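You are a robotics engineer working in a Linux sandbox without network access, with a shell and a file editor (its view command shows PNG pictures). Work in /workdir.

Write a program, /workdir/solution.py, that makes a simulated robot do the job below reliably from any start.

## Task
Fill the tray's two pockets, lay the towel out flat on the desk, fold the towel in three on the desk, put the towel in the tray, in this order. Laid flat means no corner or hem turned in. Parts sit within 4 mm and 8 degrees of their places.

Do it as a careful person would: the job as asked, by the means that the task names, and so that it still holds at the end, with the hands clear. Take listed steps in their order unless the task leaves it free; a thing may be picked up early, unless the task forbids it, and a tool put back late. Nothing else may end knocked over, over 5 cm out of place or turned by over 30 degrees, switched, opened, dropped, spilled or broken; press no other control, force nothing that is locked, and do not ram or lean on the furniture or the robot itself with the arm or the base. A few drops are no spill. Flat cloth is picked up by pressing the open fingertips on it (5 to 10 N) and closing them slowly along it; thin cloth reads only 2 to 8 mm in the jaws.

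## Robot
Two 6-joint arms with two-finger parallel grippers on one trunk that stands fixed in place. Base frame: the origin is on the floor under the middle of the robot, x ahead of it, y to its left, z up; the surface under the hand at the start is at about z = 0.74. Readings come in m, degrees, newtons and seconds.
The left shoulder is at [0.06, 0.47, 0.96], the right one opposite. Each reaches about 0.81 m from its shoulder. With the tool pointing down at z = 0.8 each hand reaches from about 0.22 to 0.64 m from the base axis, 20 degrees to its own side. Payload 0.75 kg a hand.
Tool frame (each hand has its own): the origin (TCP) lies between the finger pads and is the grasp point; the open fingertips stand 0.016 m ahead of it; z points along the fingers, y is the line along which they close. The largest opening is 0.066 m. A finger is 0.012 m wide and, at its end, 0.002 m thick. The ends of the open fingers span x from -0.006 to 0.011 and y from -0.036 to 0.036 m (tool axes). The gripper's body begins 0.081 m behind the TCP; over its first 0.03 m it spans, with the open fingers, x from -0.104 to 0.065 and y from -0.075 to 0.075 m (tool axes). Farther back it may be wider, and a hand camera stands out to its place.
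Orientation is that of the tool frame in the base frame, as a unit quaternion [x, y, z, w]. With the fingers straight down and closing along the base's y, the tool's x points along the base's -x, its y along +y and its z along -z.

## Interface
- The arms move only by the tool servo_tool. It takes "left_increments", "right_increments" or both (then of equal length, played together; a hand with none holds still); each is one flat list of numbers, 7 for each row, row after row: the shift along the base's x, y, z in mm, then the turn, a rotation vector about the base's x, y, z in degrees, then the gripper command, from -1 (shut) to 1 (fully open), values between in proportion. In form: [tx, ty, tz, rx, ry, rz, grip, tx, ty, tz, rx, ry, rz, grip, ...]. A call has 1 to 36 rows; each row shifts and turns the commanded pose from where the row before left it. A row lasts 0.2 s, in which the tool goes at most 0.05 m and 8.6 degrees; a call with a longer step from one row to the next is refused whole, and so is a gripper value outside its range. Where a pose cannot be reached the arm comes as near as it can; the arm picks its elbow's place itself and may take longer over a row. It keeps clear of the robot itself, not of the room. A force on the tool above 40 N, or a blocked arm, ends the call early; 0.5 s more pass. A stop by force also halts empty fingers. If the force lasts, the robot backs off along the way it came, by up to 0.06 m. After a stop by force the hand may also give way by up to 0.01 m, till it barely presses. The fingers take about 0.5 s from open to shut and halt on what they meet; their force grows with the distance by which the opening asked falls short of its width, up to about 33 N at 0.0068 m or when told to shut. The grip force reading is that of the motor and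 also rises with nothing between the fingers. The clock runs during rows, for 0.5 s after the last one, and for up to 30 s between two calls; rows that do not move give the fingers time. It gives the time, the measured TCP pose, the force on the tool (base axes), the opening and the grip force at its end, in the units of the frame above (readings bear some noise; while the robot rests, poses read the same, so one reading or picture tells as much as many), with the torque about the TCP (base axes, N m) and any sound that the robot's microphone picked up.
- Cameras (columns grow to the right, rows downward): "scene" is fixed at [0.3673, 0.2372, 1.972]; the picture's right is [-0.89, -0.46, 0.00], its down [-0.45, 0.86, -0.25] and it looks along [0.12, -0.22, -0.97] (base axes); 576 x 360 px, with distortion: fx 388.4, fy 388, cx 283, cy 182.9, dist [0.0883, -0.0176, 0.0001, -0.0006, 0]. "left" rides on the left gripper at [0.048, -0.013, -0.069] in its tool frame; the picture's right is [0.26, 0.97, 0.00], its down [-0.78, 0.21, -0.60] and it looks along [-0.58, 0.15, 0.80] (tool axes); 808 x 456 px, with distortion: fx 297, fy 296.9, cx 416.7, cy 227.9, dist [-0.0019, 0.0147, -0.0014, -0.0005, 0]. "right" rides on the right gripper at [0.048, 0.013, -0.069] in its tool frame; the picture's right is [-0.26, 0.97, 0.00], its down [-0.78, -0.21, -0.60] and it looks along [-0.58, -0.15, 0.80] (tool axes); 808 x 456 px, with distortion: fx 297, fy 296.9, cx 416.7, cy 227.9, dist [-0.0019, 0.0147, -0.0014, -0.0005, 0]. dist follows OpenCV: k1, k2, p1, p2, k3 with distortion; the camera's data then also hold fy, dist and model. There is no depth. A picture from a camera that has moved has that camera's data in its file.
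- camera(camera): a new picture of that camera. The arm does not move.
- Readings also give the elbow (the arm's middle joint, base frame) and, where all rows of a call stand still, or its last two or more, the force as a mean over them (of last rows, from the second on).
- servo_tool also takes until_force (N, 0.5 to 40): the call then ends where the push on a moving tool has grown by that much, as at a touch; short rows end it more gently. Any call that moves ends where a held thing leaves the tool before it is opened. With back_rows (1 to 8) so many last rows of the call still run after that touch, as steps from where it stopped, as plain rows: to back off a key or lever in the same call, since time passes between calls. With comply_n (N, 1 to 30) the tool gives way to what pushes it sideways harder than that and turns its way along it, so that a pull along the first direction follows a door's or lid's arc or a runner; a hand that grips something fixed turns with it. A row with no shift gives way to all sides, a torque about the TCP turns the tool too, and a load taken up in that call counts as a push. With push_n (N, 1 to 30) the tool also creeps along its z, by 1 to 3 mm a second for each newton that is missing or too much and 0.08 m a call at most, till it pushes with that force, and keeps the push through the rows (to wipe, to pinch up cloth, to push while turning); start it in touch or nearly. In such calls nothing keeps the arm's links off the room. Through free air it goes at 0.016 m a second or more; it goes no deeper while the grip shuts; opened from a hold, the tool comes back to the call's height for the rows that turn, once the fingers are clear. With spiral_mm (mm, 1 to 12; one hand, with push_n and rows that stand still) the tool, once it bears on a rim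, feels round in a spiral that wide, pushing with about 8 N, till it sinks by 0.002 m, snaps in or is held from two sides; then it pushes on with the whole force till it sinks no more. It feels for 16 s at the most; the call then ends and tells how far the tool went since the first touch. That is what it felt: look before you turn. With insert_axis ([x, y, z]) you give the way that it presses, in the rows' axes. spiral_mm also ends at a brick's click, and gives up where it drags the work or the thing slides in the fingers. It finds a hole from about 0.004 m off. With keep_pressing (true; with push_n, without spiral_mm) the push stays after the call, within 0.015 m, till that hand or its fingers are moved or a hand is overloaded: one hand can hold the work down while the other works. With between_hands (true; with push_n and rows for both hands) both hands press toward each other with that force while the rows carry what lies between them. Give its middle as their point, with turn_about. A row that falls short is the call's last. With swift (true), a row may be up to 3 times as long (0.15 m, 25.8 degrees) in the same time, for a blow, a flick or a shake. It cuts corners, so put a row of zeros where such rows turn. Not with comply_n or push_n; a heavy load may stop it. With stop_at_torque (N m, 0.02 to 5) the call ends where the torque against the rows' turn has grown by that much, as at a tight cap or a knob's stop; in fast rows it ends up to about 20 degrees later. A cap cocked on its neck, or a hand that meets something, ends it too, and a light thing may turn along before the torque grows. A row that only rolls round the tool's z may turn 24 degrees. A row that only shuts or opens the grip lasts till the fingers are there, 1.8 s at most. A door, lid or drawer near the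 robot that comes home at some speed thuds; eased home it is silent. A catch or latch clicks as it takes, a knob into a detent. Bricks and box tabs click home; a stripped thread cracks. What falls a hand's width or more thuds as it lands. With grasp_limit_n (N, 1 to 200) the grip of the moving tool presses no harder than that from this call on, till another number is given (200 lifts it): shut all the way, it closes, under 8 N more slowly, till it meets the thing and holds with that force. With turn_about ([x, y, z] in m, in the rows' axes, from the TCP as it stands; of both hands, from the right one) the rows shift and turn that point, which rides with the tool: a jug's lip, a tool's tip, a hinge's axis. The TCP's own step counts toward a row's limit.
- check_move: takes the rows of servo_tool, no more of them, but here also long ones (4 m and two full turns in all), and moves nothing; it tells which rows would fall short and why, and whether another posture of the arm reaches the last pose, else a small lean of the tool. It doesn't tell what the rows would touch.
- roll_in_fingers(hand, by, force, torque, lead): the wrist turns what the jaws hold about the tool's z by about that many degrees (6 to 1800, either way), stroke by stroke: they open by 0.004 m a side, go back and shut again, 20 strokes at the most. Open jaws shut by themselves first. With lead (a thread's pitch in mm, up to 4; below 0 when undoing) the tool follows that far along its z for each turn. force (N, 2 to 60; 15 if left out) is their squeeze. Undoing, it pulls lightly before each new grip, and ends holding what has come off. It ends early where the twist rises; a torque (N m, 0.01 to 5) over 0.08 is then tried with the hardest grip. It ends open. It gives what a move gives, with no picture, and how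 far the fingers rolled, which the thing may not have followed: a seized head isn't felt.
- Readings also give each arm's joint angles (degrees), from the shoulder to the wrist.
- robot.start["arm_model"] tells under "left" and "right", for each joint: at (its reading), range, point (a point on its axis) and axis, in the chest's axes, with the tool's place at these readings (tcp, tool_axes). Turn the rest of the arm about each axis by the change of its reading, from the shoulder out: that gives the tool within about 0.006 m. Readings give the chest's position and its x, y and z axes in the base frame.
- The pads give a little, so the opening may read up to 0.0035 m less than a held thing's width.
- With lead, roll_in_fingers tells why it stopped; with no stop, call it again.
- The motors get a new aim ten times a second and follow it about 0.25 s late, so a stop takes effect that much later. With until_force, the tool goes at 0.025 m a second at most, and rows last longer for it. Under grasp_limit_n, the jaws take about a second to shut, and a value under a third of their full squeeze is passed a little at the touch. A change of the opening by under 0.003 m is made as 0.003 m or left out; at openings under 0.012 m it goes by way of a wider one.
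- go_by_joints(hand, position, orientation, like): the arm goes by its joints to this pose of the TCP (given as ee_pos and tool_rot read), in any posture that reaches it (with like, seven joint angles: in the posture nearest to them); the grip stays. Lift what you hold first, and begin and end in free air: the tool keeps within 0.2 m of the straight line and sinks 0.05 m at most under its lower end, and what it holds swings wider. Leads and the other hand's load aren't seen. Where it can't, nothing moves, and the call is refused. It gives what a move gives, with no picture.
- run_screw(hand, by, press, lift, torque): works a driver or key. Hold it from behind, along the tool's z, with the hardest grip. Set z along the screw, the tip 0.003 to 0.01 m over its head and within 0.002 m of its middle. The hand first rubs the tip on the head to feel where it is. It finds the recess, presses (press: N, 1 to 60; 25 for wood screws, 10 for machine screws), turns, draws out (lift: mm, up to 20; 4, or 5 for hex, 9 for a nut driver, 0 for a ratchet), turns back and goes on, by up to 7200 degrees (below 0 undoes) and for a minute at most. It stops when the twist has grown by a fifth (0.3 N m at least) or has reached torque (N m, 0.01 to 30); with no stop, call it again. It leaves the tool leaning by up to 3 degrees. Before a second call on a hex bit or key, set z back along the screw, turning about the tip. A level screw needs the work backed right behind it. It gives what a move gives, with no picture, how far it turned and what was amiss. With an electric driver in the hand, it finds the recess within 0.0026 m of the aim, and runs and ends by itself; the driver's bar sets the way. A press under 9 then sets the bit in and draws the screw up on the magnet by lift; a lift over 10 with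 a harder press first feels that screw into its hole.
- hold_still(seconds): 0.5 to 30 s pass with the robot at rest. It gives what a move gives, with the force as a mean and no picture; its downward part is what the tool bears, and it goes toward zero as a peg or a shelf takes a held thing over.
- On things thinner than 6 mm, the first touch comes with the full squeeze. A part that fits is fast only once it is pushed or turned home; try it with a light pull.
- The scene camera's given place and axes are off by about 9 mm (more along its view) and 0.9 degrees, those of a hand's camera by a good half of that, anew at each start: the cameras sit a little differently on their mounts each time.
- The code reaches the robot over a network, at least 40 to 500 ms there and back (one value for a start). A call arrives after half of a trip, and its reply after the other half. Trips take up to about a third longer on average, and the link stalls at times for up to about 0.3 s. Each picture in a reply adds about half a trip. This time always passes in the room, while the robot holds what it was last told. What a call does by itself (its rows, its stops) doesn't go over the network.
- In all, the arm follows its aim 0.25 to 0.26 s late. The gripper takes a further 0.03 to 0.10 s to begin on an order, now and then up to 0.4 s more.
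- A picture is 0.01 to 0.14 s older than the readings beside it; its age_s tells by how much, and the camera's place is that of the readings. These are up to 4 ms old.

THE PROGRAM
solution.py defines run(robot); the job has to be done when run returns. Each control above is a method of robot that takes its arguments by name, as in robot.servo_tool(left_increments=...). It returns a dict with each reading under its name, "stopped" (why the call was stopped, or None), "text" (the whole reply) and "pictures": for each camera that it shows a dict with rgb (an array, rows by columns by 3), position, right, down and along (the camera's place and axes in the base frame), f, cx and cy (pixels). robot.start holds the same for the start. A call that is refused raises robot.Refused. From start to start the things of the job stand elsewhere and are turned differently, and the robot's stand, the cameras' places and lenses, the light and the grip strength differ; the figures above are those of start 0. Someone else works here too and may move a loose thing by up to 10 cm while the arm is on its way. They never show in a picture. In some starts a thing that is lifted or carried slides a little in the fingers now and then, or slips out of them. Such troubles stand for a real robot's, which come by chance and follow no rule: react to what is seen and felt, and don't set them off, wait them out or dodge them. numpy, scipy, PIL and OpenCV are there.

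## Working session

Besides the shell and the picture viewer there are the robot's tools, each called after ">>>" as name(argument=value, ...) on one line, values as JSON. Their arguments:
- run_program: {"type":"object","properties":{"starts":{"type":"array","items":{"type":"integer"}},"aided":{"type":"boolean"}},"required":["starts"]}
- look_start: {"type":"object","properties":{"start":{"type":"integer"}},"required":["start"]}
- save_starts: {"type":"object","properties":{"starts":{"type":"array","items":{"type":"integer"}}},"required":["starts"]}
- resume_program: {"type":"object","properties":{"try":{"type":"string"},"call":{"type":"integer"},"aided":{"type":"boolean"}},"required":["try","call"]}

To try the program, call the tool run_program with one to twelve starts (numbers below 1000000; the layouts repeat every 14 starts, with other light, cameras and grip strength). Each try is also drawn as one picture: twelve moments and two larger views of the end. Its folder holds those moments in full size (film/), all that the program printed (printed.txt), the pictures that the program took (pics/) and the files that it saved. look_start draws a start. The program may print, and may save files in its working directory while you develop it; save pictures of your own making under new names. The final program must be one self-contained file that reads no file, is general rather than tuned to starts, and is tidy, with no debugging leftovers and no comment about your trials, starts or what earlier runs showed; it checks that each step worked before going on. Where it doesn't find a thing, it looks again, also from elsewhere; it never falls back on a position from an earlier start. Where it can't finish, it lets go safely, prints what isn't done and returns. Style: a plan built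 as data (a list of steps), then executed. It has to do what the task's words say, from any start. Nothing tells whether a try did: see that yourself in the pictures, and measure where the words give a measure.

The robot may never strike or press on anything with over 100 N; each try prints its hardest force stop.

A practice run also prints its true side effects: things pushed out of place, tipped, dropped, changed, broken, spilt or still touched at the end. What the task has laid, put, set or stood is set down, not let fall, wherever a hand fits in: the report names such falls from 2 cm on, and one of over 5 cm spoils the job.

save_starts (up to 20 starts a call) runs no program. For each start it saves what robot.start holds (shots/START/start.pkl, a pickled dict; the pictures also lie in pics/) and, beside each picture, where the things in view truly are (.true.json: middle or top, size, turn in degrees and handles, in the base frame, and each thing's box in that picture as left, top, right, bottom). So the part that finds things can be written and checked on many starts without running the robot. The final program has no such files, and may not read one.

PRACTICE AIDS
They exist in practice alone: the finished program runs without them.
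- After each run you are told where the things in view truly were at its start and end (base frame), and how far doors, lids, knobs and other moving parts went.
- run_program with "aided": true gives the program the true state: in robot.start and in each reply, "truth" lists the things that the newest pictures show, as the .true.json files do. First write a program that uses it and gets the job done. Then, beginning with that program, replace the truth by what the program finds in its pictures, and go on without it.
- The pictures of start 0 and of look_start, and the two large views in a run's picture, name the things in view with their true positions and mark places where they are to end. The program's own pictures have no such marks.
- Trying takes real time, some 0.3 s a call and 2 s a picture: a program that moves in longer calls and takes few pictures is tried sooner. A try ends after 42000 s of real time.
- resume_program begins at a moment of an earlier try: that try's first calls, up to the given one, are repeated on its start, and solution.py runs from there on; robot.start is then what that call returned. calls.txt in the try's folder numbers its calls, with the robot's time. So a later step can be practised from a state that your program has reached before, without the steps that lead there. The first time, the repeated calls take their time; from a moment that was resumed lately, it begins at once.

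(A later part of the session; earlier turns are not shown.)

```bash
cd /workdir; cat dev/src/g_towel.py
```

```text
# ---------------------------------------------------------------- pinching cloth

FINGERTIP = vec(0.005, 0, 0.0155)
FACING = {hand: -90 * SIDE[hand] for hand in HANDS}
DEEPEST_Z, HELD_LOW_Z = DESK_Z - 0.0035, DESK_Z + 0.029
TIP_DEPTH, HEM_DEPTH, HEM_MARGIN = 0.025, 0.035, 0.019
NEAREST_HEM = 0.258
LEAST_CLOTH = 0.0025
FIRM_PRESS = 13.0
ARM_GIVE = 0.0019  # metres for each newton, with the hand a metre from the shoulder


@dataclass
class Pinch:
    """The open jaws press down in a pose and shut while the hand slides, so that one finger can stay in place."""
    pose: np.ndarray
    opening: float
    slide: np.ndarray
    skew: float


def pinch_at(arm, point, yaw, leeway, z=DESK_Z + 0.0005, least=0, opening=OPEN, slide=(0.0, 0.0), roll=0.0):
    """The pinch that shuts on a point with the least lean and the least skew from a yaw; None if out of reach."""
    bearing = bearing_of(arm.hand, point)
    choices = [(abs(skew) / 2 + abs(lean), skew, lean) for skew in range(-leeway, leeway + 1, 5) for lean in range(-32, 33, 2)
               if abs(wrap(yaw - skew - bearing)) < 158 and (lean >= least or not least)]
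    for _, skew, lean in sorted(choices):
        taken = bearing + wrap(yaw - skew - bearing)
        pose = leaning((*(point - slide), z), taken, lean, roll * np.sign(np.dot(slide, toward(taken + 90))))
        pose[:3] -= axes_of(pose) @ FINGERTIP
        if arm.reaches(moved(pose, z=0.002), opening) and arm.reaches(moved(pose, *slide, 0.04), 0):
            return Pinch(pose, opening, vec(*slide), skew)
    return None


def tip_pinch(arm, corner, deeper=0.0):
    """Gathers a tip from both sides, with the cloth running ahead of the hand; a narrow tip farther in."""
    depth = TIP_DEPTH + deeper + 0.02 * (corner.angle < 45)
    return pinch_at(arm, corner.point + depth * corner.inward, heading(corner.inward), 45)


def hem_pinch(arm, corner, partner, deeper):
    """Gathers the hem that runs from a corner to its partner: the inner finger stays, the outer one sweeps it in."""
    along = corner.side_toward(partner)
    inward = across(along) * np.sign(across(along) @ corner.inward)
    point = corner.point + HEM_MARGIN * along + (HEM_DEPTH + deeper) * inward
    least = 12 if norm(partner - corner.point) > 0.24 else 22
    pinches = (pinch_at(arm, point, heading(along), 30, least=least, opening=0.05, slide=0.024 * inward, roll=roll)
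               for roll in (5, 1))
    return next(filter(None, pinches), None)


def too_near(outline):
    """By how much the near hem lies too close to the robot for a pinch of the usual depth."""
    return max(NEAREST_HEM - min(corner.point[0] for corner in outline.box()[NEAR].values()), 0.0)


def end_pinches(rig, end):
    """A choice of pinches for both hands, at the two corners of an end that is about as wide as the towel."""
    def choose(outline, deeper):
        corners = outline.box()[end]
        if not 0.19 < norm(corners['left'].point - corners['right'].point) < TOWEL_WIDTH + 0.03:
            return dict.fromkeys(HANDS)
        deeper = too_near(outline) * (end == NEAR)
        return {hand: hem_pinch(arm, corners[hand], corners[OTHER[hand]].point, deeper) for hand, arm in rig.arms.items()}
    return choose


def overview(rig, z=DESK_Z + CLOTH / 2):
    """Looks down on the towel from both sides, and again from elsewhere until its whole rim has been seen."""
    places = [rig.towel.centre] if rig.towel.found else []
    for place in places + [vec(0.45, 0.0), vec(0.5, 0.3), vec(0.3, 0.0), vec(0.45, -0.3)]:
        x, y = np.clip(place, (0.3, -0.3), (0.45, 0.3))
        rig.travel({hand: arm.reaching(leaning((x, SIDE[hand] * max(SIDE[hand] * y + 0.2, 0.08), 1.05), FACING[hand], 8))
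                    for hand, arm in rig.arms.items()}, OPEN)
        rig.towel = Outline(rig.model, [rig.look(name) for name in (*HANDS, 'scene')], z)
        if rig.towel.found and rig.towel.guesswork < 0.012:
            break
    if not rig.towel.found:
        raise Trouble('the towel is not to be seen')
    return rig.towel


def release(rig, sweeps):
    """Opens the jaws a little and sweeps the gathered cloth out flat, each hand in its own direction."""
    ways = {}
    for hand, direction in sweeps.items():
        pose = rig.arms[hand].pose
        ways[hand] = [Leg(jaw=0.03, rows=2), Leg(moved(pose, *(0.03 * direction), 0.003), rows=3),
                      Leg(moved(pose, *(0.04 * direction), 0.06), rows=2)]
    rig.go(ways)


def press(rig, pinches):
    """Sets the open fingertips on the cloth, and lowers them further until they press firmly."""
    rig.bear({hand: [Leg(moved(pinch.pose, z=0.045), pinch.opening), Leg(moved(pinch.pose, z=0.014), rows=2),
                     Leg(pinch.pose, rows=3), Leg()] for hand, pinch in pinches.items()})
    if any(norm(rig.arms[hand].tool[0][:2] - pinch.pose[:2]) > 0.02 for hand, pinch in pinches.items()):
        raise Trouble('a hand does not get to the towel')
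    for _ in range(5):
        depths = {}
        for hand in pinches:
            pose, force = rig.arms[hand].pose, rig.arms[hand].force[2]
            wanted = (FIRM_PRESS - force) * ARM_GIVE * norm(pose[:2] - SHOULDER[hand][:2]) ** 2
            depths[hand] = min(wanted, pose[2] + axes_of(pose)[2] @ FINGERTIP - DEEPEST_Z)
        if max(depths.values()) < 0.001:
            break
        rig.bear({hand: Leg(moved(rig.arms[hand].pose, z=-depth), rows=2) for hand, depth in depths.items() if depth > 0})


def shut_on_cloth(rig, pinches):
    """Shuts the pressed jaws slowly and lifts them a little; unless all hold a fold, puts it down again."""
    shut = {hand: moved(rig.arms[hand].pose, *pinch.slide) for hand, pinch in pinches.items()}
    rig.skews.update({hand: pinch.skew for hand, pinch in pinches.items()})
    try:
        rig.go({hand: [Leg(pose, 0.0, rows=7), Leg(rows=2), Leg(moved(pose, z=0.045), rows=3)] for hand, pose in shut.items()})
        if all(rig.arms[hand].width > LEAST_CLOTH for hand in pinches):
            return True
    except Halt:
        pass
    rig.go({hand: Leg(moved(pose, z=0.016), rows=2) for hand, pose in shut.items()})
    release(rig, {hand: -unit(pinch.slide) for hand, pinch in pinches.items()})
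    return False


def grasp(rig, choose, look, outline=None):
    """Takes the cloth by the pinches that choose finds on an outline, once a close look has borne them out."""
    deeper = 0.0
    for _ in range(4):
        outline = outline or look(rig)
        first = choose(outline, deeper) if outline.found else {None: None}
        if None in first.values():
            raise Trouble('the towel offers no hold where one is needed')
        rig.travel({hand: rig.arms[hand].reaching(moved(pinch.pose, *(-0.035 * toward(pinch.pose[3])), 0.082))
                    for hand, pinch in first.items()}, OPEN)
        closer = Outline(rig.model, outline.views + [rig.look(hand) for hand in first], outline.z)
        pinches, outline = choose(closer, deeper) if closer.found else {None: None}, None
        if None in pinches.values() or any(norm(pinches[hand].pose[:2] - first[hand].pose[:2]) > 0.03 for hand in first):
            continue
        press(rig, pinches)
        if shut_on_cloth(rig, pinches):
            rig.towel = closer
            return pinches
        deeper += 0.01
    raise Trouble('the fingers get no hold of the towel')


def draw(rig, lines, step=0.045, rest=0):
    """Draws held cloth along one line of poses for each hand, then rests for some rows."""
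    ways = {hand: [rig.arms[hand].pose] for hand in lines}
    for goals in zip(*lines.values()):
        goals = {hand: rig.arms[hand].reaching(goal) for hand, goal in zip(lines, goals)}
        count = int(np.ceil(max(norm(goals[hand][:3] - way[-1][:3]) for hand, way in ways.items()) / step + 1e-6))
        for hand, way in ways.items():
            way += [rig.arms[hand].reaching(pose) for pose in np.linspace(way[-1], goals[hand], count + 1)[1:]]
    rig.go({hand: way[1:] + [Leg(rows=rest)] * bool(rest) for hand, way in ways.items()}, step=step + 0.001)


def facing(hand, point, tilt=(0.0, 0.0)):
    """The pose of a hand that faces the other one; it leans in, so that their bodies keep apart."""
    return leaning(point, FACING[hand], 15) + vec(0, 0, 0, 0, *tilt)


def abreast(way, span):
    """The lines of both hands for a way of the point between them, given by x, z and the fingers' tilt toward x."""
    return {hand: [facing(hand, (x, SIDE[hand] * span / 2, z), (tilt, 0)) for x, z, tilt in way] for hand in HANDS}


def span_of(rig):
    return norm(rig.arms['left'].tool[0] - rig.arms['right'].tool[0])


# ---------------------------------------------------------------- opening the towel

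TRAILS = {'left': (-0.11, 0.24), 'right': (0.11, -0.1)}
TRAIL_HEIGHTS = ((0.0, 1.235), (0.52, 1.135), (0.86, 0.96), (1.0, 0.79))
SLACK_DIAGONAL, SLACK_WIDTH = 0.385, 0.225
TWIST = 0


def hanging_x(rig):
    """How near to the robot the towel can hang and still be over the desk."""
    return max(rig.model.desk[0, 0] + 0.03, 0.25)


def trail_line(rig, hand):
    return vec(hanging_x(rig) + 0.02, TRAILS[hand][0]), vec(0.68, TRAILS[hand][1])


def holding(rig, hand, point, course):
    """The pose in which the held cloth runs from the fingers along a course, as far as the wrist can turn."""
    bearing = bearing_of(hand, point)
    return leaning(point, bearing + np.clip(wrap(course - bearing) - rig.skews[hand], -150, 150))


def trail(rig, hand, heights):
    """Hangs the towel from one hand and lands it on a slant, back upward, so that its lowest corner is dragged out behind."""
    top, end = trail_line(rig, hand)
    start = rig.arms[hand].pose
    rise = [(*(start[:2] + share * (top - start[:2])), max(z, start[2])) for share, z in ((0.3, 1.1), (0.7, 1.28), (1.0, 1.28))]
    landing = [(*(top + share * (end - top)), z) for share, z in heights]
    draw(rig, {hand: [holding(rig, hand, point, heading(top - end) + TWIST) for point in rise]}, rest=4)
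    draw(rig, {hand: [holding(rig, hand, point, heading(top - end) + TWIST) for point in landing]})


def drop(rig, hands):
    """Lets go of cloth that is held just above the desk."""
    rig.go({hand: [Leg(jaw=0.045, rows=2), moved(rig.arms[hand].pose, *(-0.002 * rig.arms[hand].pose[4:]), 0.07)] for hand in hands})


def lay_aside(rig, hand):
    rig.park([OTHER[hand]])
    trail(rig, hand, TRAIL_HEIGHTS)
    drop(rig, [hand])


def haul(rig, outline):
    """Takes the towel just anywhere and trails it, which opens it and brings a corner within reach."""
    depth = ndimage.distance_transform_edt(outline.mask) * MAP.cell
    core = MAP.xy[depth >= min(0.035, depth.max())]
    hand = 'left' if outline.centre[1] > -0.05 else 'right'
    point = outline.centre if rig.model.over_tray(outline.centre) else core[np.argmin(norm(core - SHOULDER[hand][:2]))]
    rig.searches['haul'] += 1
    bearing = bearing_of(hand, point)
    pinch = pinch_at(rig.arms[hand], point, bearing + 45 * (rig.searches['haul'] % 3 - 1), 45, DESK_Z + 0.02)
    if pinch is None:
        raise Trouble('the towel is out of reach')
    rig.park([OTHER[hand]])
    rig.travel({hand: moved(pinch.pose, z=0.06)}, OPEN)
    press(rig, {hand: pinch})
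    if shut_on_cloth(rig, {hand: pinch}):
        lay_aside(rig, hand)


def take_corner(rig):
    """The left hand takes the tip that stands out farthest, if need be after hauling the towel nearer."""
    def choose(outline, deeper):
        corner = outline.corner(norm(outline.rim - outline.centre))
        pinches = (tip_pinch(rig.arms['left'], corner, deeper + more) for more in (0, 0.012, 0.024))
        return {'left': next(filter(None, pinches), None)}

    for _ in range(4):
        outline = overview(rig)
        is_stack = outline.is_oblong((0.1, 0.33), (0.1, 0.33), 0.02) or rig.model.over_tray(outline.centre)
        if not is_stack and choose(outline, 0.0)['left'] is not None:
            try:
                grasp(rig, choose, overview, outline)
                return
            except Trouble:
                outline = overview(rig)
        haul(rig, outline)
    raise Trouble('no corner of the towel comes within reach')


def peek(hand, point):
    """A way to look at one spot with a free hand while the other holds the towel."""
    def look(rig):
        back = point - 0.06 * toward(bearing_of(hand, point))
        rig.travel({hand: rig.arms[hand].reaching(outward(hand, (*back, 0.98), -8))}, OPEN)
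        return Outline(rig.model, [rig.look(hand), rig.look('scene')])
    return look


def take_tail(rig):
    """The right hand takes the corner that trails farthest behind the left one."""
    def choose(outline, deeper):
        return {'right': tip_pinch(rig.arms['right'], outline.corner(outline.rim @ behind), deeper)}

    top, end = trail_line(rig, 'left')
    behind = unit(top - end)
    rig.park(['right'])
    trail(rig, 'left', TRAIL_HEIGHTS[:-1])
    grasp(rig, choose, peek('right', top - 0.16 * behind))


def take_neighbour(rig):
    """Lays the slack diagonal down; the right hand then changes to the corner next to the left one's."""
    x, span = hanging_x(rig) + 0.02, min(span_of(rig) + 0.04, SLACK_DIAGONAL)

    def lines(*way):
        return {hand: [holding(rig, hand, (x + ahead, SIDE[hand] * span / 2 - 0.055, z), FACING[hand]) for ahead, z in way]
                for hand in HANDS}

    lifts = {'left': 0.15, 'right': 0.27}
    draw(rig, {hand: [moved(rig.arms[hand].pose, z=lifts[hand]), *line] for hand, line in lines((0, 1.15)).items()}, rest=5)
    draw(rig, lines((0, 1.02), (0.07, 0.96), (0.21, 0.84), (0.35, 0.815)))
    held = rig.arms['left'].pose
    rig.go({'left': rig.arms['left'].reaching(vec(*held[:4], 0, -25))})
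    drop(rig, ['right'])

    def choose(outline, deeper):
        corner = outline.corner(outline.rim @ toward(155))
        fits = 0.14 < norm(corner.point - held[:2]) < 0.3 and 55 < corner.angle < 130
        return {'right': tip_pinch(rig.arms['right'], corner, deeper + 0.005) if fits else None}

    grasp(rig, choose, peek('right', vec(x + 0.13, 0.04)))


def stretch(rig):
    """Draws the hands apart until the hem between them is nearly straight, or until it holds them back."""
    for _ in range(7):
        asked = rig.arms['left'].pose[1] - rig.arms['right'].pose[1]
        if asked > SLACK_WIDTH - 0.002 or asked - span_of(rig) > 0.011:
            break
        more = min(0.014, SLACK_WIDTH - asked) / 2
        rig.go({hand: Leg(moved(arm.pose, y=SIDE[hand] * more), rows=2) for hand, arm in rig.arms.items()}, touching=True)
    return min(asked, span_of(rig))


def lay_away(rig, span):
    """Hangs the towel by the held hem and lays it down from near to far, so that its free corners come to lie near."""
    x = hanging_x(rig)
    lines = abreast([(0.38, 1.19, 5), (x, 1.19, 0)], span)
    draw(rig, {hand: [moved(rig.arms[hand].pose, z=0.15), *line] for hand, line in lines.items()}, rest=4)
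    span = stretch(rig)
    draw(rig, abreast([(x + 0.02, 1.16, 0), (x + 0.14, 1.1, 5), (x + 0.25, 0.98, 5), (x + 0.35, 0.86, 10), (0.66, 0.79, 10)], span))
    drop(rig, HANDS)


def lay_toward(rig, span, x):
    """Hangs the towel by the held hem, lays it down from far to near until the hands are at x, and sweeps the hem out."""
    draw(rig, abreast([(rig.arms['left'].pose[0], 0.95, 0), (0.55, 1.16, 0), (0.697, 1.14, 0)], span), rest=4)
    draw(rig, abreast([(0.645, 1.11, 0), (x + 0.205, 1.0, 0), (x + 0.065, 0.84, -10), (x, HELD_LOW_Z + 0.001, -20)], span))
    release(rig, {hand: vec(-1, 0.25 * SIDE[hand]) for hand in HANDS})


def spread(rig):
    lay_away(rig, min(span_of(rig), SLACK_WIDTH))


def lies_ready(rig, outline):
    """Whether the towel lies flat on the desk, square before the robot and within reach."""
    left, right = (corner.point for corner in outline.box()[NEAR].values())
    x, y = (left + right) / 2
    return (outline.is_flat and too_near(outline) < 0.016 and np.all(rig.model.on_desk([left, right], -0.006))
            and x < 0.35 and abs(y) < 0.04 and abs(left[0] - right[0]) < 0.03)


def flatten(rig):
    """Takes the near corners and lays the towel down afresh, end for end unless they are clean, until it lies ready."""
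    for number in range(9):
        outline = overview(rig)
        if lies_ready(rig, outline):
            return
        if outline.area < 0.5 * TOWEL_LENGTH * TOWEL_WIDTH or number == 8:
            break
        grasp(rig, end_pinches(rig, NEAR), overview, outline)
        left, right = rig.towel.box()[NEAR].values()
        lengths, widths, _ = rig.towel.measures()
        if left.is_clean and right.is_clean and widths[1] > TOWEL_WIDTH - 0.016 and max(lengths) > 0.315 and number % 4 != 3:
            lay_toward(rig, span_of(rig) - 0.002, max(rig.model.desk[0, 0] + 0.07, 0.325) + too_near(rig.towel))
        else:
            lay_away(rig, span_of(rig) - 0.002)
    raise Trouble('the towel does not lie flat')


# ---------------------------------------------------------------- folding the towel

HALF_FOLDED = 0.292
FOLDED = HALF_FOLDED / 2 + 0.004
STACK_Z = DESK_Z + 2 * CLOTH
FOLD_TILT = -10


def fold_over(rig, landings, direction, depth, reach, layers, angles):
    """Swings a hem that is held at a given depth along an arc of a given reach, and lays its corners on their landings."""
    lines = {}
    for hand, landing in landings.items():
        end = landing - depth * direction + HEM_MARGIN * unit(landings[OTHER[hand]] - landing)
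        lines[hand] = [facing(hand, (*(end - reach * (1 + toward(angle)[0]) * direction),
                                     HELD_LOW_Z + layers * CLOTH * angle / 180 + 0.8 * reach * toward(angle)[1]),
                              FOLD_TILT * direction) for angle in angles]
    draw(rig, lines, step=0.03)
    release(rig, dict.fromkeys(HANDS, direction))


def fold_near_third(rig):
    """Lifts the near end, pulls the far end within reach, and lays the near third over the middle."""
    grasp(rig, end_pinches(rig, NEAR), overview, rig.towel)
    span, aim = span_of(rig) - 0.002, max(rig.model.desk[0, 0] + HALF_FOLDED + 0.025, 0.555)
    draw(rig, abreast([(0.29, 0.85, 0), (aim - 0.31, 0.93, 0)], span), step=0.03, rest=2)
    pulled = Outline(rig.model, [rig.look('scene')])
    far = pulled.rim[(pulled.rim[:, 0] > 0.45) & (np.abs(pulled.rim[:, 1]) < 0.1)]
    far_x = np.median(far[:, 0]) if len(far) else 0.0
    if abs(far_x - aim) > 0.04:
        far_x = aim
    flap, depth = TOWEL_LENGTH - HALF_FOLDED, HEM_DEPTH + too_near(rig.towel)
    landings = {hand: vec(far_x - HALF_FOLDED + flap, SIDE[hand] * (span / 2 + HEM_MARGIN)) for hand in HANDS}
    fold_over(rig, landings, vec(1, 0), depth, flap - depth + 0.005, 1, (80, 110, 140, 165, 180))
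    if not overview(rig).is_oblong(HALF_FOLDED + vec(-0.018, 0.022), TOWEL_WIDTH + vec(-0.015, 0.02), 0.016):
        raise Trouble('the first fold is askew')


def fold_far_third(rig):
    """Lays the far third over the other two."""
    grasp(rig, end_pinches(rig, FAR), overview, rig.towel)
    box = rig.towel.box()
    length = np.mean([box[NEAR][hand].point - box[FAR][hand].point for hand in HANDS], 0)
    direction = unit(length)
    landings = {hand: box[FAR][hand].point + ((box[NEAR][hand].point - box[FAR][hand].point) @ direction - 0.006) * direction
                for hand in HANDS}
    fold_over(rig, landings, direction, HEM_DEPTH, norm(length) / 2 - HEM_DEPTH - 0.003, 2, (35, 60, 90, 120, 150, 180))


def is_folded(outline):
    sizes = (FOLDED + vec(-0.027, 0.022), TOWEL_WIDTH + vec(-0.018, 0.025))
    return outline.found and (outline.is_oblong(*sizes, 0.02) or outline.is_oblong(*sizes[::-1], 0.02))


def check_folds(rig):
    if not is_folded(overview(rig, STACK_Z)):
        raise Trouble('the folds are askew')


# ---------------------------------------------------------------- stowing the towel

END_DEPTH = 0.04
SHOWN = leaning((0.33, -0.15, 1.09), 0)
# The hand's way into the tray: x in the tray's frame, z, the fingers' tilt, and how much of the towel still hangs.
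STOWING_WAY = ((-0.1, 1.09, 0, 1.0), (-0.1, 1.02, 0, 1.0), (-0.05, 0.985, 0, 0.85), (0.035, 0.89, 0, 0.45),
               (0.085, 0.815, 10, 0.1), (0.112, 0.784, 12, 0.0))


def view_of_tray(rig):
    """Looks down into the tray, having found it anew if it is not where it was."""
    for _ in range(2):
        above = leaning((*rig.model.from_tray((0.0, 0.0)), 1.05), rig.model.tray[2] - 90, -10)
        rig.travel({'right': rig.arms['right'].reaching(above)}, OPEN)
        view = rig.look('right')
        if refit_tray(rig, view):
            return view
        survey(rig)
    raise Trouble('the tray is not to be seen')


def hanging_offsets(rig):
    """How far along x the middle of the hanging towel's upper and lower end lie from the right hand."""
    rig.travel({'left': leaning(SHOWN[:3] + vec(0, 0.29, -0.04), -90, 25)}, OPEN)
    view, sheet = rig.look('left'), Grid((0.04, -0.17), (0.36, 0.17), 0.002)
    points = rig.arms['right'].tool[0] + vec(0, 0.015, 0) + sheet.xy @ np.array([(0, 0, -1.0), (1.0, 0, 0)])
    towel = largest_patch(sample(towel_evidence(view) * (1 - view.hidden), view.camera.project(points)) > 0.5)
    rows = np.flatnonzero(towel.sum(1) * sheet.cell > 0.7 * FOLDED)[:-8]
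    if len(rows) * sheet.cell < 0.1:
        raise Trouble('the folded towel does not hang from the hand')
    middles = towel[rows] @ sheet.ys / towel[rows].sum(1)
    return np.polyval(np.polyfit(sheet.xs[rows], middles, 1), (0.0, TOWEL_WIDTH - 0.03))


def stow(rig):
    """Takes the folded towel by one end and lays it into the tray from near to far."""
    def choose(outline, deeper):
        end, inward = outline.short_end()
        return {'right': pinch_at(rig.arms['right'], end + END_DEPTH * inward, heading(inward) - 90, 0, DESK_Z + 0.009,
                                  slide=0.024 * inward, roll=3)}

    model = rig.model
    rig.park(['left'])
    view_of_tray(rig)
    pinch = grasp(rig, choose, lambda rig: overview(rig, STACK_Z), rig.towel)['right']
    start, inward = rig.arms['right'].pose, unit(pinch.slide)
    draw(rig, {'right': [moved(start, *(0.06 * inward), 0.12), moved(start, *(0.08 * inward), 0.29), SHOWN]})
    upper, lower = hanging_offsets(rig)
    line = [vec(*model.from_tray((x, -upper - hanging * (lower - upper))), z, model.tray[2] + 90, *(tilt * toward(model.tray[2])))
            for x, z, tilt, hanging in STOWING_WAY]
    draw(rig, {'right': line[:1]}, step=0.02, rest=6)
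    draw(rig, {'right': line[1:]}, step=0.025)
    release(rig, {'right': 0.7 * toward(model.tray[2])})
    if not lies_in_tray(rig):
        raise Trouble('the towel does not lie neatly within the tray')


def lies_in_tray(rig):
    outline = rig.towel = Outline(rig.model, [view_of_tray(rig), rig.look('scene')], TRAY_FLOOR_Z + 2 * CLOTH)
    rim = rig.model.to_tray(outline.rim)
    return is_folded(outline) and rim[:, 0].min() > BLOCK_END - 0.006 and np.all(np.abs(rim) < TRAY_HALF - 0.002)
```

```bash
cd /workdir; cat dev/src/c_towel_sight.py dev/src/d_rig.py dev/src/z_plan.py
```

```text
# ---------------------------------------------------------------- seeing the towel

TOWEL_LENGTH, TOWEL_WIDTH, CLOTH = 0.415, 0.277, 0.006
MAP = Grid((0.13, -0.56), (0.9, 0.56), 0.002)
NEAR, FAR = -1, 1


@dataclass
class Corner:
    """A tip of the outline, the two sides that run from it, and how far it falls short of their crossing."""
    point: np.ndarray
    inward: np.ndarray
    sides: np.ndarray
    bluntness: float

    @property
    def angle(self):
        return abs(wrap(heading(self.sides[0]) - heading(self.sides[1])))

    @property
    def is_clean(self):
        return abs(self.angle - 90) < 11 and self.bluntness < 0.0105

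    def side_toward(self, point):
        return self.sides[np.argmax(self.sides @ (point - self.point))]


class Outline:
    """The towel seen from above, from several views of which the nearest counts most."""

    def __init__(self, model, views, z=DESK_Z + CLOTH / 2):
        self.views, self.z = views, z
        points, votes = MAP.points(z), 0.0
        for view in views:
            vote = np.round(sample(towel_evidence(view) * (1 - view.hidden), view.camera.project(points)))
            weight = (view.camera.place[2] - z) / norm(points - view.camera.place) ** 3
            votes = votes + weight * np.where(vote < 0, -3, vote)
        votes[~model.on_desk(MAP.xy, -0.005)] = -1
        seen = ndimage.binary_opening(votes > 0, np.ones((2, 2)))
        unseen, nearest = ndimage.distance_transform_edt(~seen & (votes >= 0), return_indices=True)
        patches = ndimage.label(seen[tuple(nearest)])[0]
        self.mask = ndimage.binary_fill_holes(patches == 1 + np.argmax(np.bincount(patches[seen], minlength=2)[1:]))
        self.area = self.mask.sum() * MAP.cell ** 2
        self.rim = np.zeros((0, 2))
        if np.sum(seen & self.mask) > 250:
            cells = max(cv2.findContours(self.mask.astype(np.uint8), cv2.RETR_EXTERNAL, cv2.CHAIN_APPROX_NONE)[0], key=len)
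            loop = MAP.low + MAP.cell * ndimage.gaussian_filter1d(cells[:, 0, ::-1].astype(float), 1, axis=0, mode='wrap')
            length = np.r_[0, np.cumsum(norm(np.diff(loop, axis=0)))]
            self.rim = np.transpose([np.interp(np.arange(0, length[-1], MAP.cell), length, values) for values in loop.T])
            self.centre = MAP.xy[self.mask].mean(0)
            self.guesswork = MAP.cell * MAP.value(unseen, self.rim).max()

    @property
    def found(self):
        return len(self.rim) > 0

    def corner(self, merit):
        """The corner at that point of the rim which has the highest merit."""
        rim = np.roll(self.rim, -np.argmax(merit), axis=0)
        runs = np.array([rim.take(sense * np.arange(12, 44), axis=0, mode='wrap') for sense in (1, -1)])
        sides = unit(runs[:, 16:].mean(1) - runs[:, :16].mean(1))
        normals = sides[:, ::-1] * vec(-1, 1)
        crossing = np.linalg.lstsq(normals, np.sum(normals * runs.mean(1), 1), rcond=None)[0]
        return Corner(rim[0], unit(runs[:, :12].mean((0, 1)) - rim[0]), sides, norm(rim - crossing).min())

    def box(self):
        """The four corners by end (NEAR or FAR) and hand."""
        ahead = toward(wrap(cv2.minAreaRect(self.rim.astype(np.float32))[2], 90))
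        return {end: {hand: self.corner(self.rim @ (end * ahead + SIDE[hand] * across(ahead))) for hand in HANDS}
                for end in (NEAR, FAR)}

    def measures(self):
        """The lengths of both sides and of both ends, and how far the rim strays from the box's four lines."""
        box = self.box()
        loop = np.array([box[end][hand].point for end, hand in ((NEAR, 'left'), (FAR, 'left'), (FAR, 'right'), (NEAR, 'right'))])
        edges = np.roll(loop, -1, axis=0) - loop
        offsets = np.sum((self.rim[:, None] - loop) * unit(edges)[:, ::-1] * vec(-1, 1), -1)
        return norm(edges)[::2], norm(edges)[1::2], np.abs(offsets).min(1).max()

    def short_end(self):
        """The middle of the narrow end that lies more to the right and ahead, and the way inward from there."""
        middle, size, angle = cv2.minAreaRect(self.rim.astype(np.float32))
        along = toward(angle + 90 * (size[1] > size[0]))
        inward = along * np.sign(along @ toward(135))
        return middle - max(size) / 2 * inward, inward

    def is_oblong(self, lengths, widths, strays):
        """Whether it is a straight-sided oblong with measures in the given ranges."""
        length, width, stray = self.measures()
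        return stray < strays and all(low < value < high for values, (low, high) in ((length, lengths), (width, widths))
                                      for value in values)

    @property
    def is_flat(self):
        return (self.is_oblong(TOWEL_LENGTH + vec(-0.015, 0.013), TOWEL_WIDTH + vec(-0.0155, 0.012), 0.0115)
                and all(corner.is_clean for end in self.box().values() for corner in end.values()))


# ---------------------------------------------------------------- moving

OPEN = 0.066
ROW_SHIFT, ROW_TURN, CALL_ROWS = 0.0495, 8.5, 36
JOINT_PLAY = vec(0.2, 0.45, 0.32, 0.06, 0.02, 0.17)
HAND_CORNERS = np.array([(x, y, -0.081) for x in (-0.104, 0.065) for y in (-0.04, 0.04)]
                        + [(0, -0.075, -0.081), (0, 0.075, -0.081), (0.068, 0, -0.06)])
PARKED = {hand: vec(0.26, 0.48 * SIDE[hand], 1.08, 0, -12, 0) for hand in HANDS}
TRAVEL_Z = 0.9
STRAIGHT_ELBOW = 12.0


class Halt(Trouble):
    """The robot ended a move early."""


def leaning(point, yaw, lean=0.0, roll=0.0):
    """The pose whose fingers lean toward the side that the hand's camera looks to, and roll along the jaws."""
    return vec(*point, yaw, *(lean * toward(yaw) + roll * toward(yaw + 90)))


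def outward(hand, point, lean=0.0):
    """The pose of a hand that points away from its shoulder."""
    return leaning(point, bearing_of(hand, point), lean)


def moved(pose, x=0.0, y=0.0, z=0.0):
    return pose + vec(x, y, z, 0, 0, 0)


def is_clear(hand, pose, jaw):
    """Whether the hand keeps off the desk and off the robot's own platform and shoulder."""
    axes = axes_of(pose)
    body = pose[:3] + HAND_CORNERS @ axes.T
    fingers = [np.linspace((tip, side * (jaw / 2 + 0.003), 0.016), (root, side * (jaw / 2 + 0.04), -0.075), 12)
               for tip, root in ((-0.006, -0.02), (0.011, 0.03)) for side in (-1, 1)]
    points = np.r_[body, pose[:3] + np.concatenate(fingers) @ axes.T]
    on_platform = (points[:, 0] < PLATFORM_END + 0.018) & (points[:, 2] < PLATFORM_Z + 0.008)
    on_shoulder = (norm(points[:, :2] - SHOULDER[hand][:2]) < 0.105) & (points[:, 2] < 0.94)
    return body[:, 2].min() > DESK_Z + 0.008 and not np.any(on_platform | on_shoulder)


def limited(v, length):
    return v * min(1.0, length / max(norm(v), 1e-9))


@dataclass
class Leg:
    """A straight piece of a hand's way, which takes at least so many rows; None keeps what was."""
    pose: np.ndarray = None
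    jaw: float = None
    rows: int = 1


class Arm:
    """Turns true poses into rows. Friction keeps each joint a fixed play behind its aim, so the rows lead by that."""

    def __init__(self, hand, model, reading):
        self.hand, self.model, self.jaw = hand, model, OPEN
        self.read(reading)
        self.resume()

    def read(self, reading):
        self.joints = inverse(self.hand, vec(*reading[self.hand + '_ee_pos']),
                              quaternion_axes(reading[self.hand + '_tool_rot']))
        self.width, self.force = reading[self.hand + '_gripper_width'], vec(*reading[self.hand + '_ft_force'])
        self.is_locked = reading[self.hand + '_joint angles'][3] < STRAIGHT_ELBOW

    @property
    def tool(self):
        return self.model.tool(self.hand, self.joints)

    @property
    def measured(self):
        return pose_of(self.hand, *self.tool)

    def reaches(self, pose, jaw=OPEN):
        q = self.model.joints(self.hand, pose)
        return (self.model.wrist_span(self.hand, pose) < WORKING_SPAN and q[1] < 69 and 15 < q[4] < 120
                and np.all(np.abs(q) < 170) and is_clear(self.hand, pose, jaw))

    def reaching(self, pose):
        """A pose with as much more lean away from the shoulder as the arm needs to get there with ease."""
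        bearing = bearing_of(self.hand, pose)
        for lean in range(88):
            leant = vec(*pose[:3], bearing + wrap(pose[3] - bearing), *(pose[4:] + lean * toward(bearing)))
            if self.model.wrist_span(self.hand, leant) < EASY_SPAN:
                break
        return leant

    def anchor(self):
        """Counts further rows from where the joints are, so that the next move makes up what the last one missed."""
        self.aim = self.joints
        self.command = forward(self.hand, self.joints + JOINT_PLAY * self.slack)

    def resume(self):
        """Goes on from where the hand has come to rest."""
        self.pose, self.slack = self.measured, np.zeros(6)
        self.jaw = min(self.width, OPEN) if self.jaw else 0.0
        self.anchor()

    def row(self, pose, jaw):
        joints = self.model.joints(self.hand, pose)
        self.slack = np.clip(self.slack + (joints - self.aim) / 0.06, -1, 1)
        self.aim, self.pose, self.jaw = joints, pose, jaw
        point, axes = forward(self.hand, joints + JOINT_PLAY * self.slack)
        shift = limited(point - self.command[0], ROW_SHIFT)
        rotation = limited(rotvec(axes @ self.command[1].T), ROW_TURN)
        self.command = (self.command[0] + shift, turn(*rotation) @ self.command[1])
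        return [float(value) for value in (*(1000 * shift), *rotation, np.clip(2 * jaw / OPEN - 1, -1, 1))]


class Rig:
    """The robot in true coordinates, with what has been seen of the loose things."""

    def __init__(self, robot):
        self.robot, self.model = robot, Model(robot.start)
        self.arms = {hand: Arm(hand, self.model, robot.start) for hand in HANDS}
        self.parts, self.searches, self.skews, self.towel = {}, Counter(), dict.fromkeys(HANDS, 0), None

    def look(self, name):
        picture = self.robot.camera(camera=name)['pictures'][name]
        if name in HANDS:
            return self.model.view(name, picture, self.arms[name].joints, self.arms[name].width)
        return self.model.view(name, picture)

    def go(self, ways, step=0.045, touching=False):
        """Moves hands along their ways, leg by leg together; touching tells that they end pressed on something."""
        ways = {hand: [leg if isinstance(leg, Leg) else Leg(leg) for leg in (way if isinstance(way, list) else [way])]
                for hand, way in ways.items()}
        paths = {hand: [vec(*self.arms[hand].pose, self.arms[hand].jaw)] for hand in ways}
        for legs in zip(*ways.values()):
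            goals = [vec(*(path[-1][:6] if leg.pose is None else leg.pose), path[-1][6] if leg.jaw is None else leg.jaw)
                     for leg, path in zip(legs, paths.values())]
            count = max(max(leg.rows, norm((goal - path[-1])[:3]) / step, norm((goal - path[-1])[3:6]) / 7.5)
                        for leg, goal, path in zip(legs, goals, paths.values()))
            for goal, path in zip(goals, paths.values()):
                path.extend(np.linspace(path[-1], goal, int(np.ceil(count - 1e-6)) + 1)[1:])
        for first in range(1, len(next(iter(paths.values()))), CALL_ROWS):
            self.play({hand: path[first:first + CALL_ROWS] for hand, path in paths.items()}, touching)

    def play(self, paths, touching):
        rows = {hand + '_increments': sum((self.arms[hand].row(point[:6], point[6]) for point in path), [])
                for hand, path in paths.items()}
        try:
            reading = self.robot.servo_tool(**rows)
        except self.robot.Refused as refusal:
            reading = dict(self.robot.hold_still(seconds=0.5), stopped=str(refusal))
        for hand, arm in self.arms.items():
            arm.read(reading)
            if hand in paths and (reading['stopped'] or norm(arm.tool[0] - arm.pose[:3]) > 0.035):
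                arm.resume()
            elif hand in paths and not touching:
                arm.anchor()
        locked = [hand for hand in paths if self.arms[hand].is_locked]
        for hand in locked:
            self.unlock(hand)
        if reading['stopped'] or locked:
            raise Halt(reading['stopped'] or 'an arm was overstretched')

    def unlock(self, hand):
        """Bends an elbow that has swung through its straight place, from where no row brings it back."""
        arm = self.arms[hand]
        x, y, z = arm.tool[0] - vec(*(0.08 * toward(bearing_of(hand, arm.pose))), 0)
        joints = self.model.joints(hand, arm.reaching(outward(hand, (x, y, max(z, TRAVEL_Z)))))
        point, axes = forward(hand, joints)
        try:
            arm.read(self.robot.go_by_joints(hand=hand, position=point.tolist(), like=np.insert(joints, 2, 0).tolist(),
                                             orientation=Rotation.from_matrix(axes).as_quat().tolist()))
        except self.robot.Refused as refusal:
            raise Halt(str(refusal)) from None
        arm.resume()

    def bear(self, ways, step=0.045):
        """A move onto something, which may as well end early at the robot's force limit."""
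        try:
            self.go(ways, step, touching=True)
        except Halt as halt:
            if 'force' not in str(halt):
                raise

    def settle(self, hand, pose, within=0.0008):
        """Repeats a small move until the hand has got there."""
        for _ in range(4):
            miss = self.arms[hand].measured - pose
            if norm(miss[:3]) < within and norm(miss[3:]) < 900 * within:
                break
            self.go({hand: Leg(pose, rows=2)})

    def travel(self, goals, jaw=None):
        """Takes empty hands to poses by a way that is well above everything on the desk."""
        ways = {}
        for hand, goal in goals.items():
            start = self.arms[hand].pose
            height = TRAVEL_Z * (norm(goal[:2] - start[:2]) > 0.03 or abs(goal[3] - start[3]) > 30)
            ways[hand] = [moved(start, z=max(height - start[2], 0)), Leg(moved(goal, z=max(height - goal[2], 0)), jaw), goal]
        self.go(ways)

    def park(self, hands=HANDS):
        away = {hand: PARKED[hand] for hand in hands if norm(self.arms[hand].pose - PARKED[hand]) > 0.01}
        if away:
            self.travel(away, OPEN)


# ---------------------------------------------------------------- the survey

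def covered(rig, view, *placings):
    """The pixels of a view in which loose things may hide edges of desk and tray."""
    mask = cv2.dilate((towel_evidence(view) > 0.5).astype(np.uint8), np.ones((9, 9), np.uint8))
    for part, placing in (*rig.parts.items(), *placings):
        corners = view.camera.project(placing.corners(part)).clip(-2000, 3000).astype(np.int32)
        cv2.fillConvexPoly(mask, cv2.convexHull(corners), 1)
        cv2.polylines(mask, [cv2.convexHull(corners)], True, 1, 13)
    return mask


def locate_tray(rig):
    """Finds the tray afresh, if need be with the right hand's camera; returns the scene camera's view."""
    rig.park()
    scene = rig.look('scene')
    tray = rough_tray(scene)
    for y in (-0.3, -0.4, -0.15):
        if tray is None:
            rig.travel({'right': leaning((0.42, y, 1.13), -90, -8)}, OPEN)
            tray = rough_tray(rig.look('right'))
    if tray is None:
        raise Trouble('the tray is not to be seen')
    rig.model.assume('tray', tray)
    return scene


def survey(rig):
    """Finds desk and tray, and calibrates both arms and all cameras on their edges."""
    model = rig.model
    scene = locate_tray(rig)
    model.assume('desk', rough_desk(scene, model.over_tray(ROOM.xy, 0.02)))
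    model.fit_room(scene, covered(rig, scene))
    x, y, _ = model.tray
    stations = [(leaning((0.30, 0.30, 1.05), -10, -15), leaning((0.36, -0.12, 1.0), 85, 12)),
                (PARKED['left'], leaning((x - 0.15, y, 1.02), 0, -10)),
                (leaning((0.38, 0.42, 0.95), -100), leaning((x - 0.02, y + 0.05, 0.95), -90)),
                (leaning((0.45, 0.12, 0.97), -100, 10), leaning((x - 0.15, y + 0.03, 0.9), 0)),
                (leaning((0.33, 0.18, 0.95), 20), leaning((x - 0.13, y - 0.02, 0.88), 90))]
    fitted = dict.fromkeys(HANDS, 0)
    for number, poses in enumerate(stations):
        rig.go(dict(zip(HANDS, poses)))
        for hand in HANDS:
            view = rig.look(hand)
            if number < 3:
                model.fit_fingers(view)
            fitted[hand] += model.fit_room(view, covered(rig, view))
    if min(fitted.values()) < 3:
        raise Trouble('the edges of desk and tray do not fit the hands\' pictures')


# ---------------------------------------------------------------- the plan

@dataclass
class Step:
    """A piece of the job. Its action raises Trouble unless it worked; the plan then goes back by so many steps."""
    aim: str
    action: callable
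    arguments: tuple = ()
    back: int = 0
    tries: int = 6


PLAN = [
    Step('find desk and tray', survey, tries=3),
    Step('bring the jar to the right hand', bring, (JAR,)),
    Step('set the jar into its pocket', insert, (JAR,), back=1),
    Step('bring the soap to the right hand', bring, (SOAP,)),
    Step('set the soap into its pocket', insert, (SOAP,), back=1),
    Step('take a corner of the towel', take_corner),
    Step('take the opposite corner', take_tail, back=1, tries=8),
    Step('take a neighbouring corner', take_neighbour, back=2, tries=10),
    Step('spread the towel', spread, back=3),
    Step('lay the towel flat', flatten, back=4),
    Step('fold the near third over', fold_near_third, back=1),
    Step('fold the far third over', fold_far_third, back=6),
    Step('see that the towel is folded in three', check_folds, back=7),
    Step('lay the towel into the tray', stow, back=1),
]


def free_hands(rig):
    """Sets down whatever the hands hold, opens them and lifts them clear."""
    shut = [hand for hand, arm in rig.arms.items() if arm.jaw == 0]
    hand = max(shut, key=lambda hand: rig.arms[hand].width, default=None)
    try:
        if hand and rig.arms[hand].width > 0.02:
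            pose = rig.arms[hand].pose
            level = RIM_Z if rig.model.over_tray(pose, 0.02) else DESK_Z
            rig.go({hand: moved(pose, z=min(level + 0.04 - pose[2], 0))}, step=0.008, touching=True)
        elif hand and rig.arms[hand].width > 0.001:
            rig.go({OTHER[hand]: Leg(jaw=OPEN)})
            lay_aside(rig, hand)
    except Halt:
        pass
    for hand, arm in rig.arms.items():
        try:
            rig.go({hand: [Leg(jaw=OPEN), moved(arm.pose, z=max(TRAVEL_Z - arm.pose[2], 0))]}, step=0.02)
        except Halt:
            pass


def run(robot):
    rig = Rig(robot)
    number, failures = 0, [0] * len(PLAN)
    while number < len(PLAN):
        step = PLAN[number]
        try:
            step.action(rig, *step.arguments)
            number += 1
        except Trouble as trouble:
            print(f'Could not {step.aim}: {trouble}.')
            free_hands(rig)
            failures[number] += 1
            if failures[number] == step.tries:
                print('Not done:', '; '.join(step.aim for step in PLAN[number - step.back:]))
                return
            number -= step.back
    rig.park()
    print('Done.')
```

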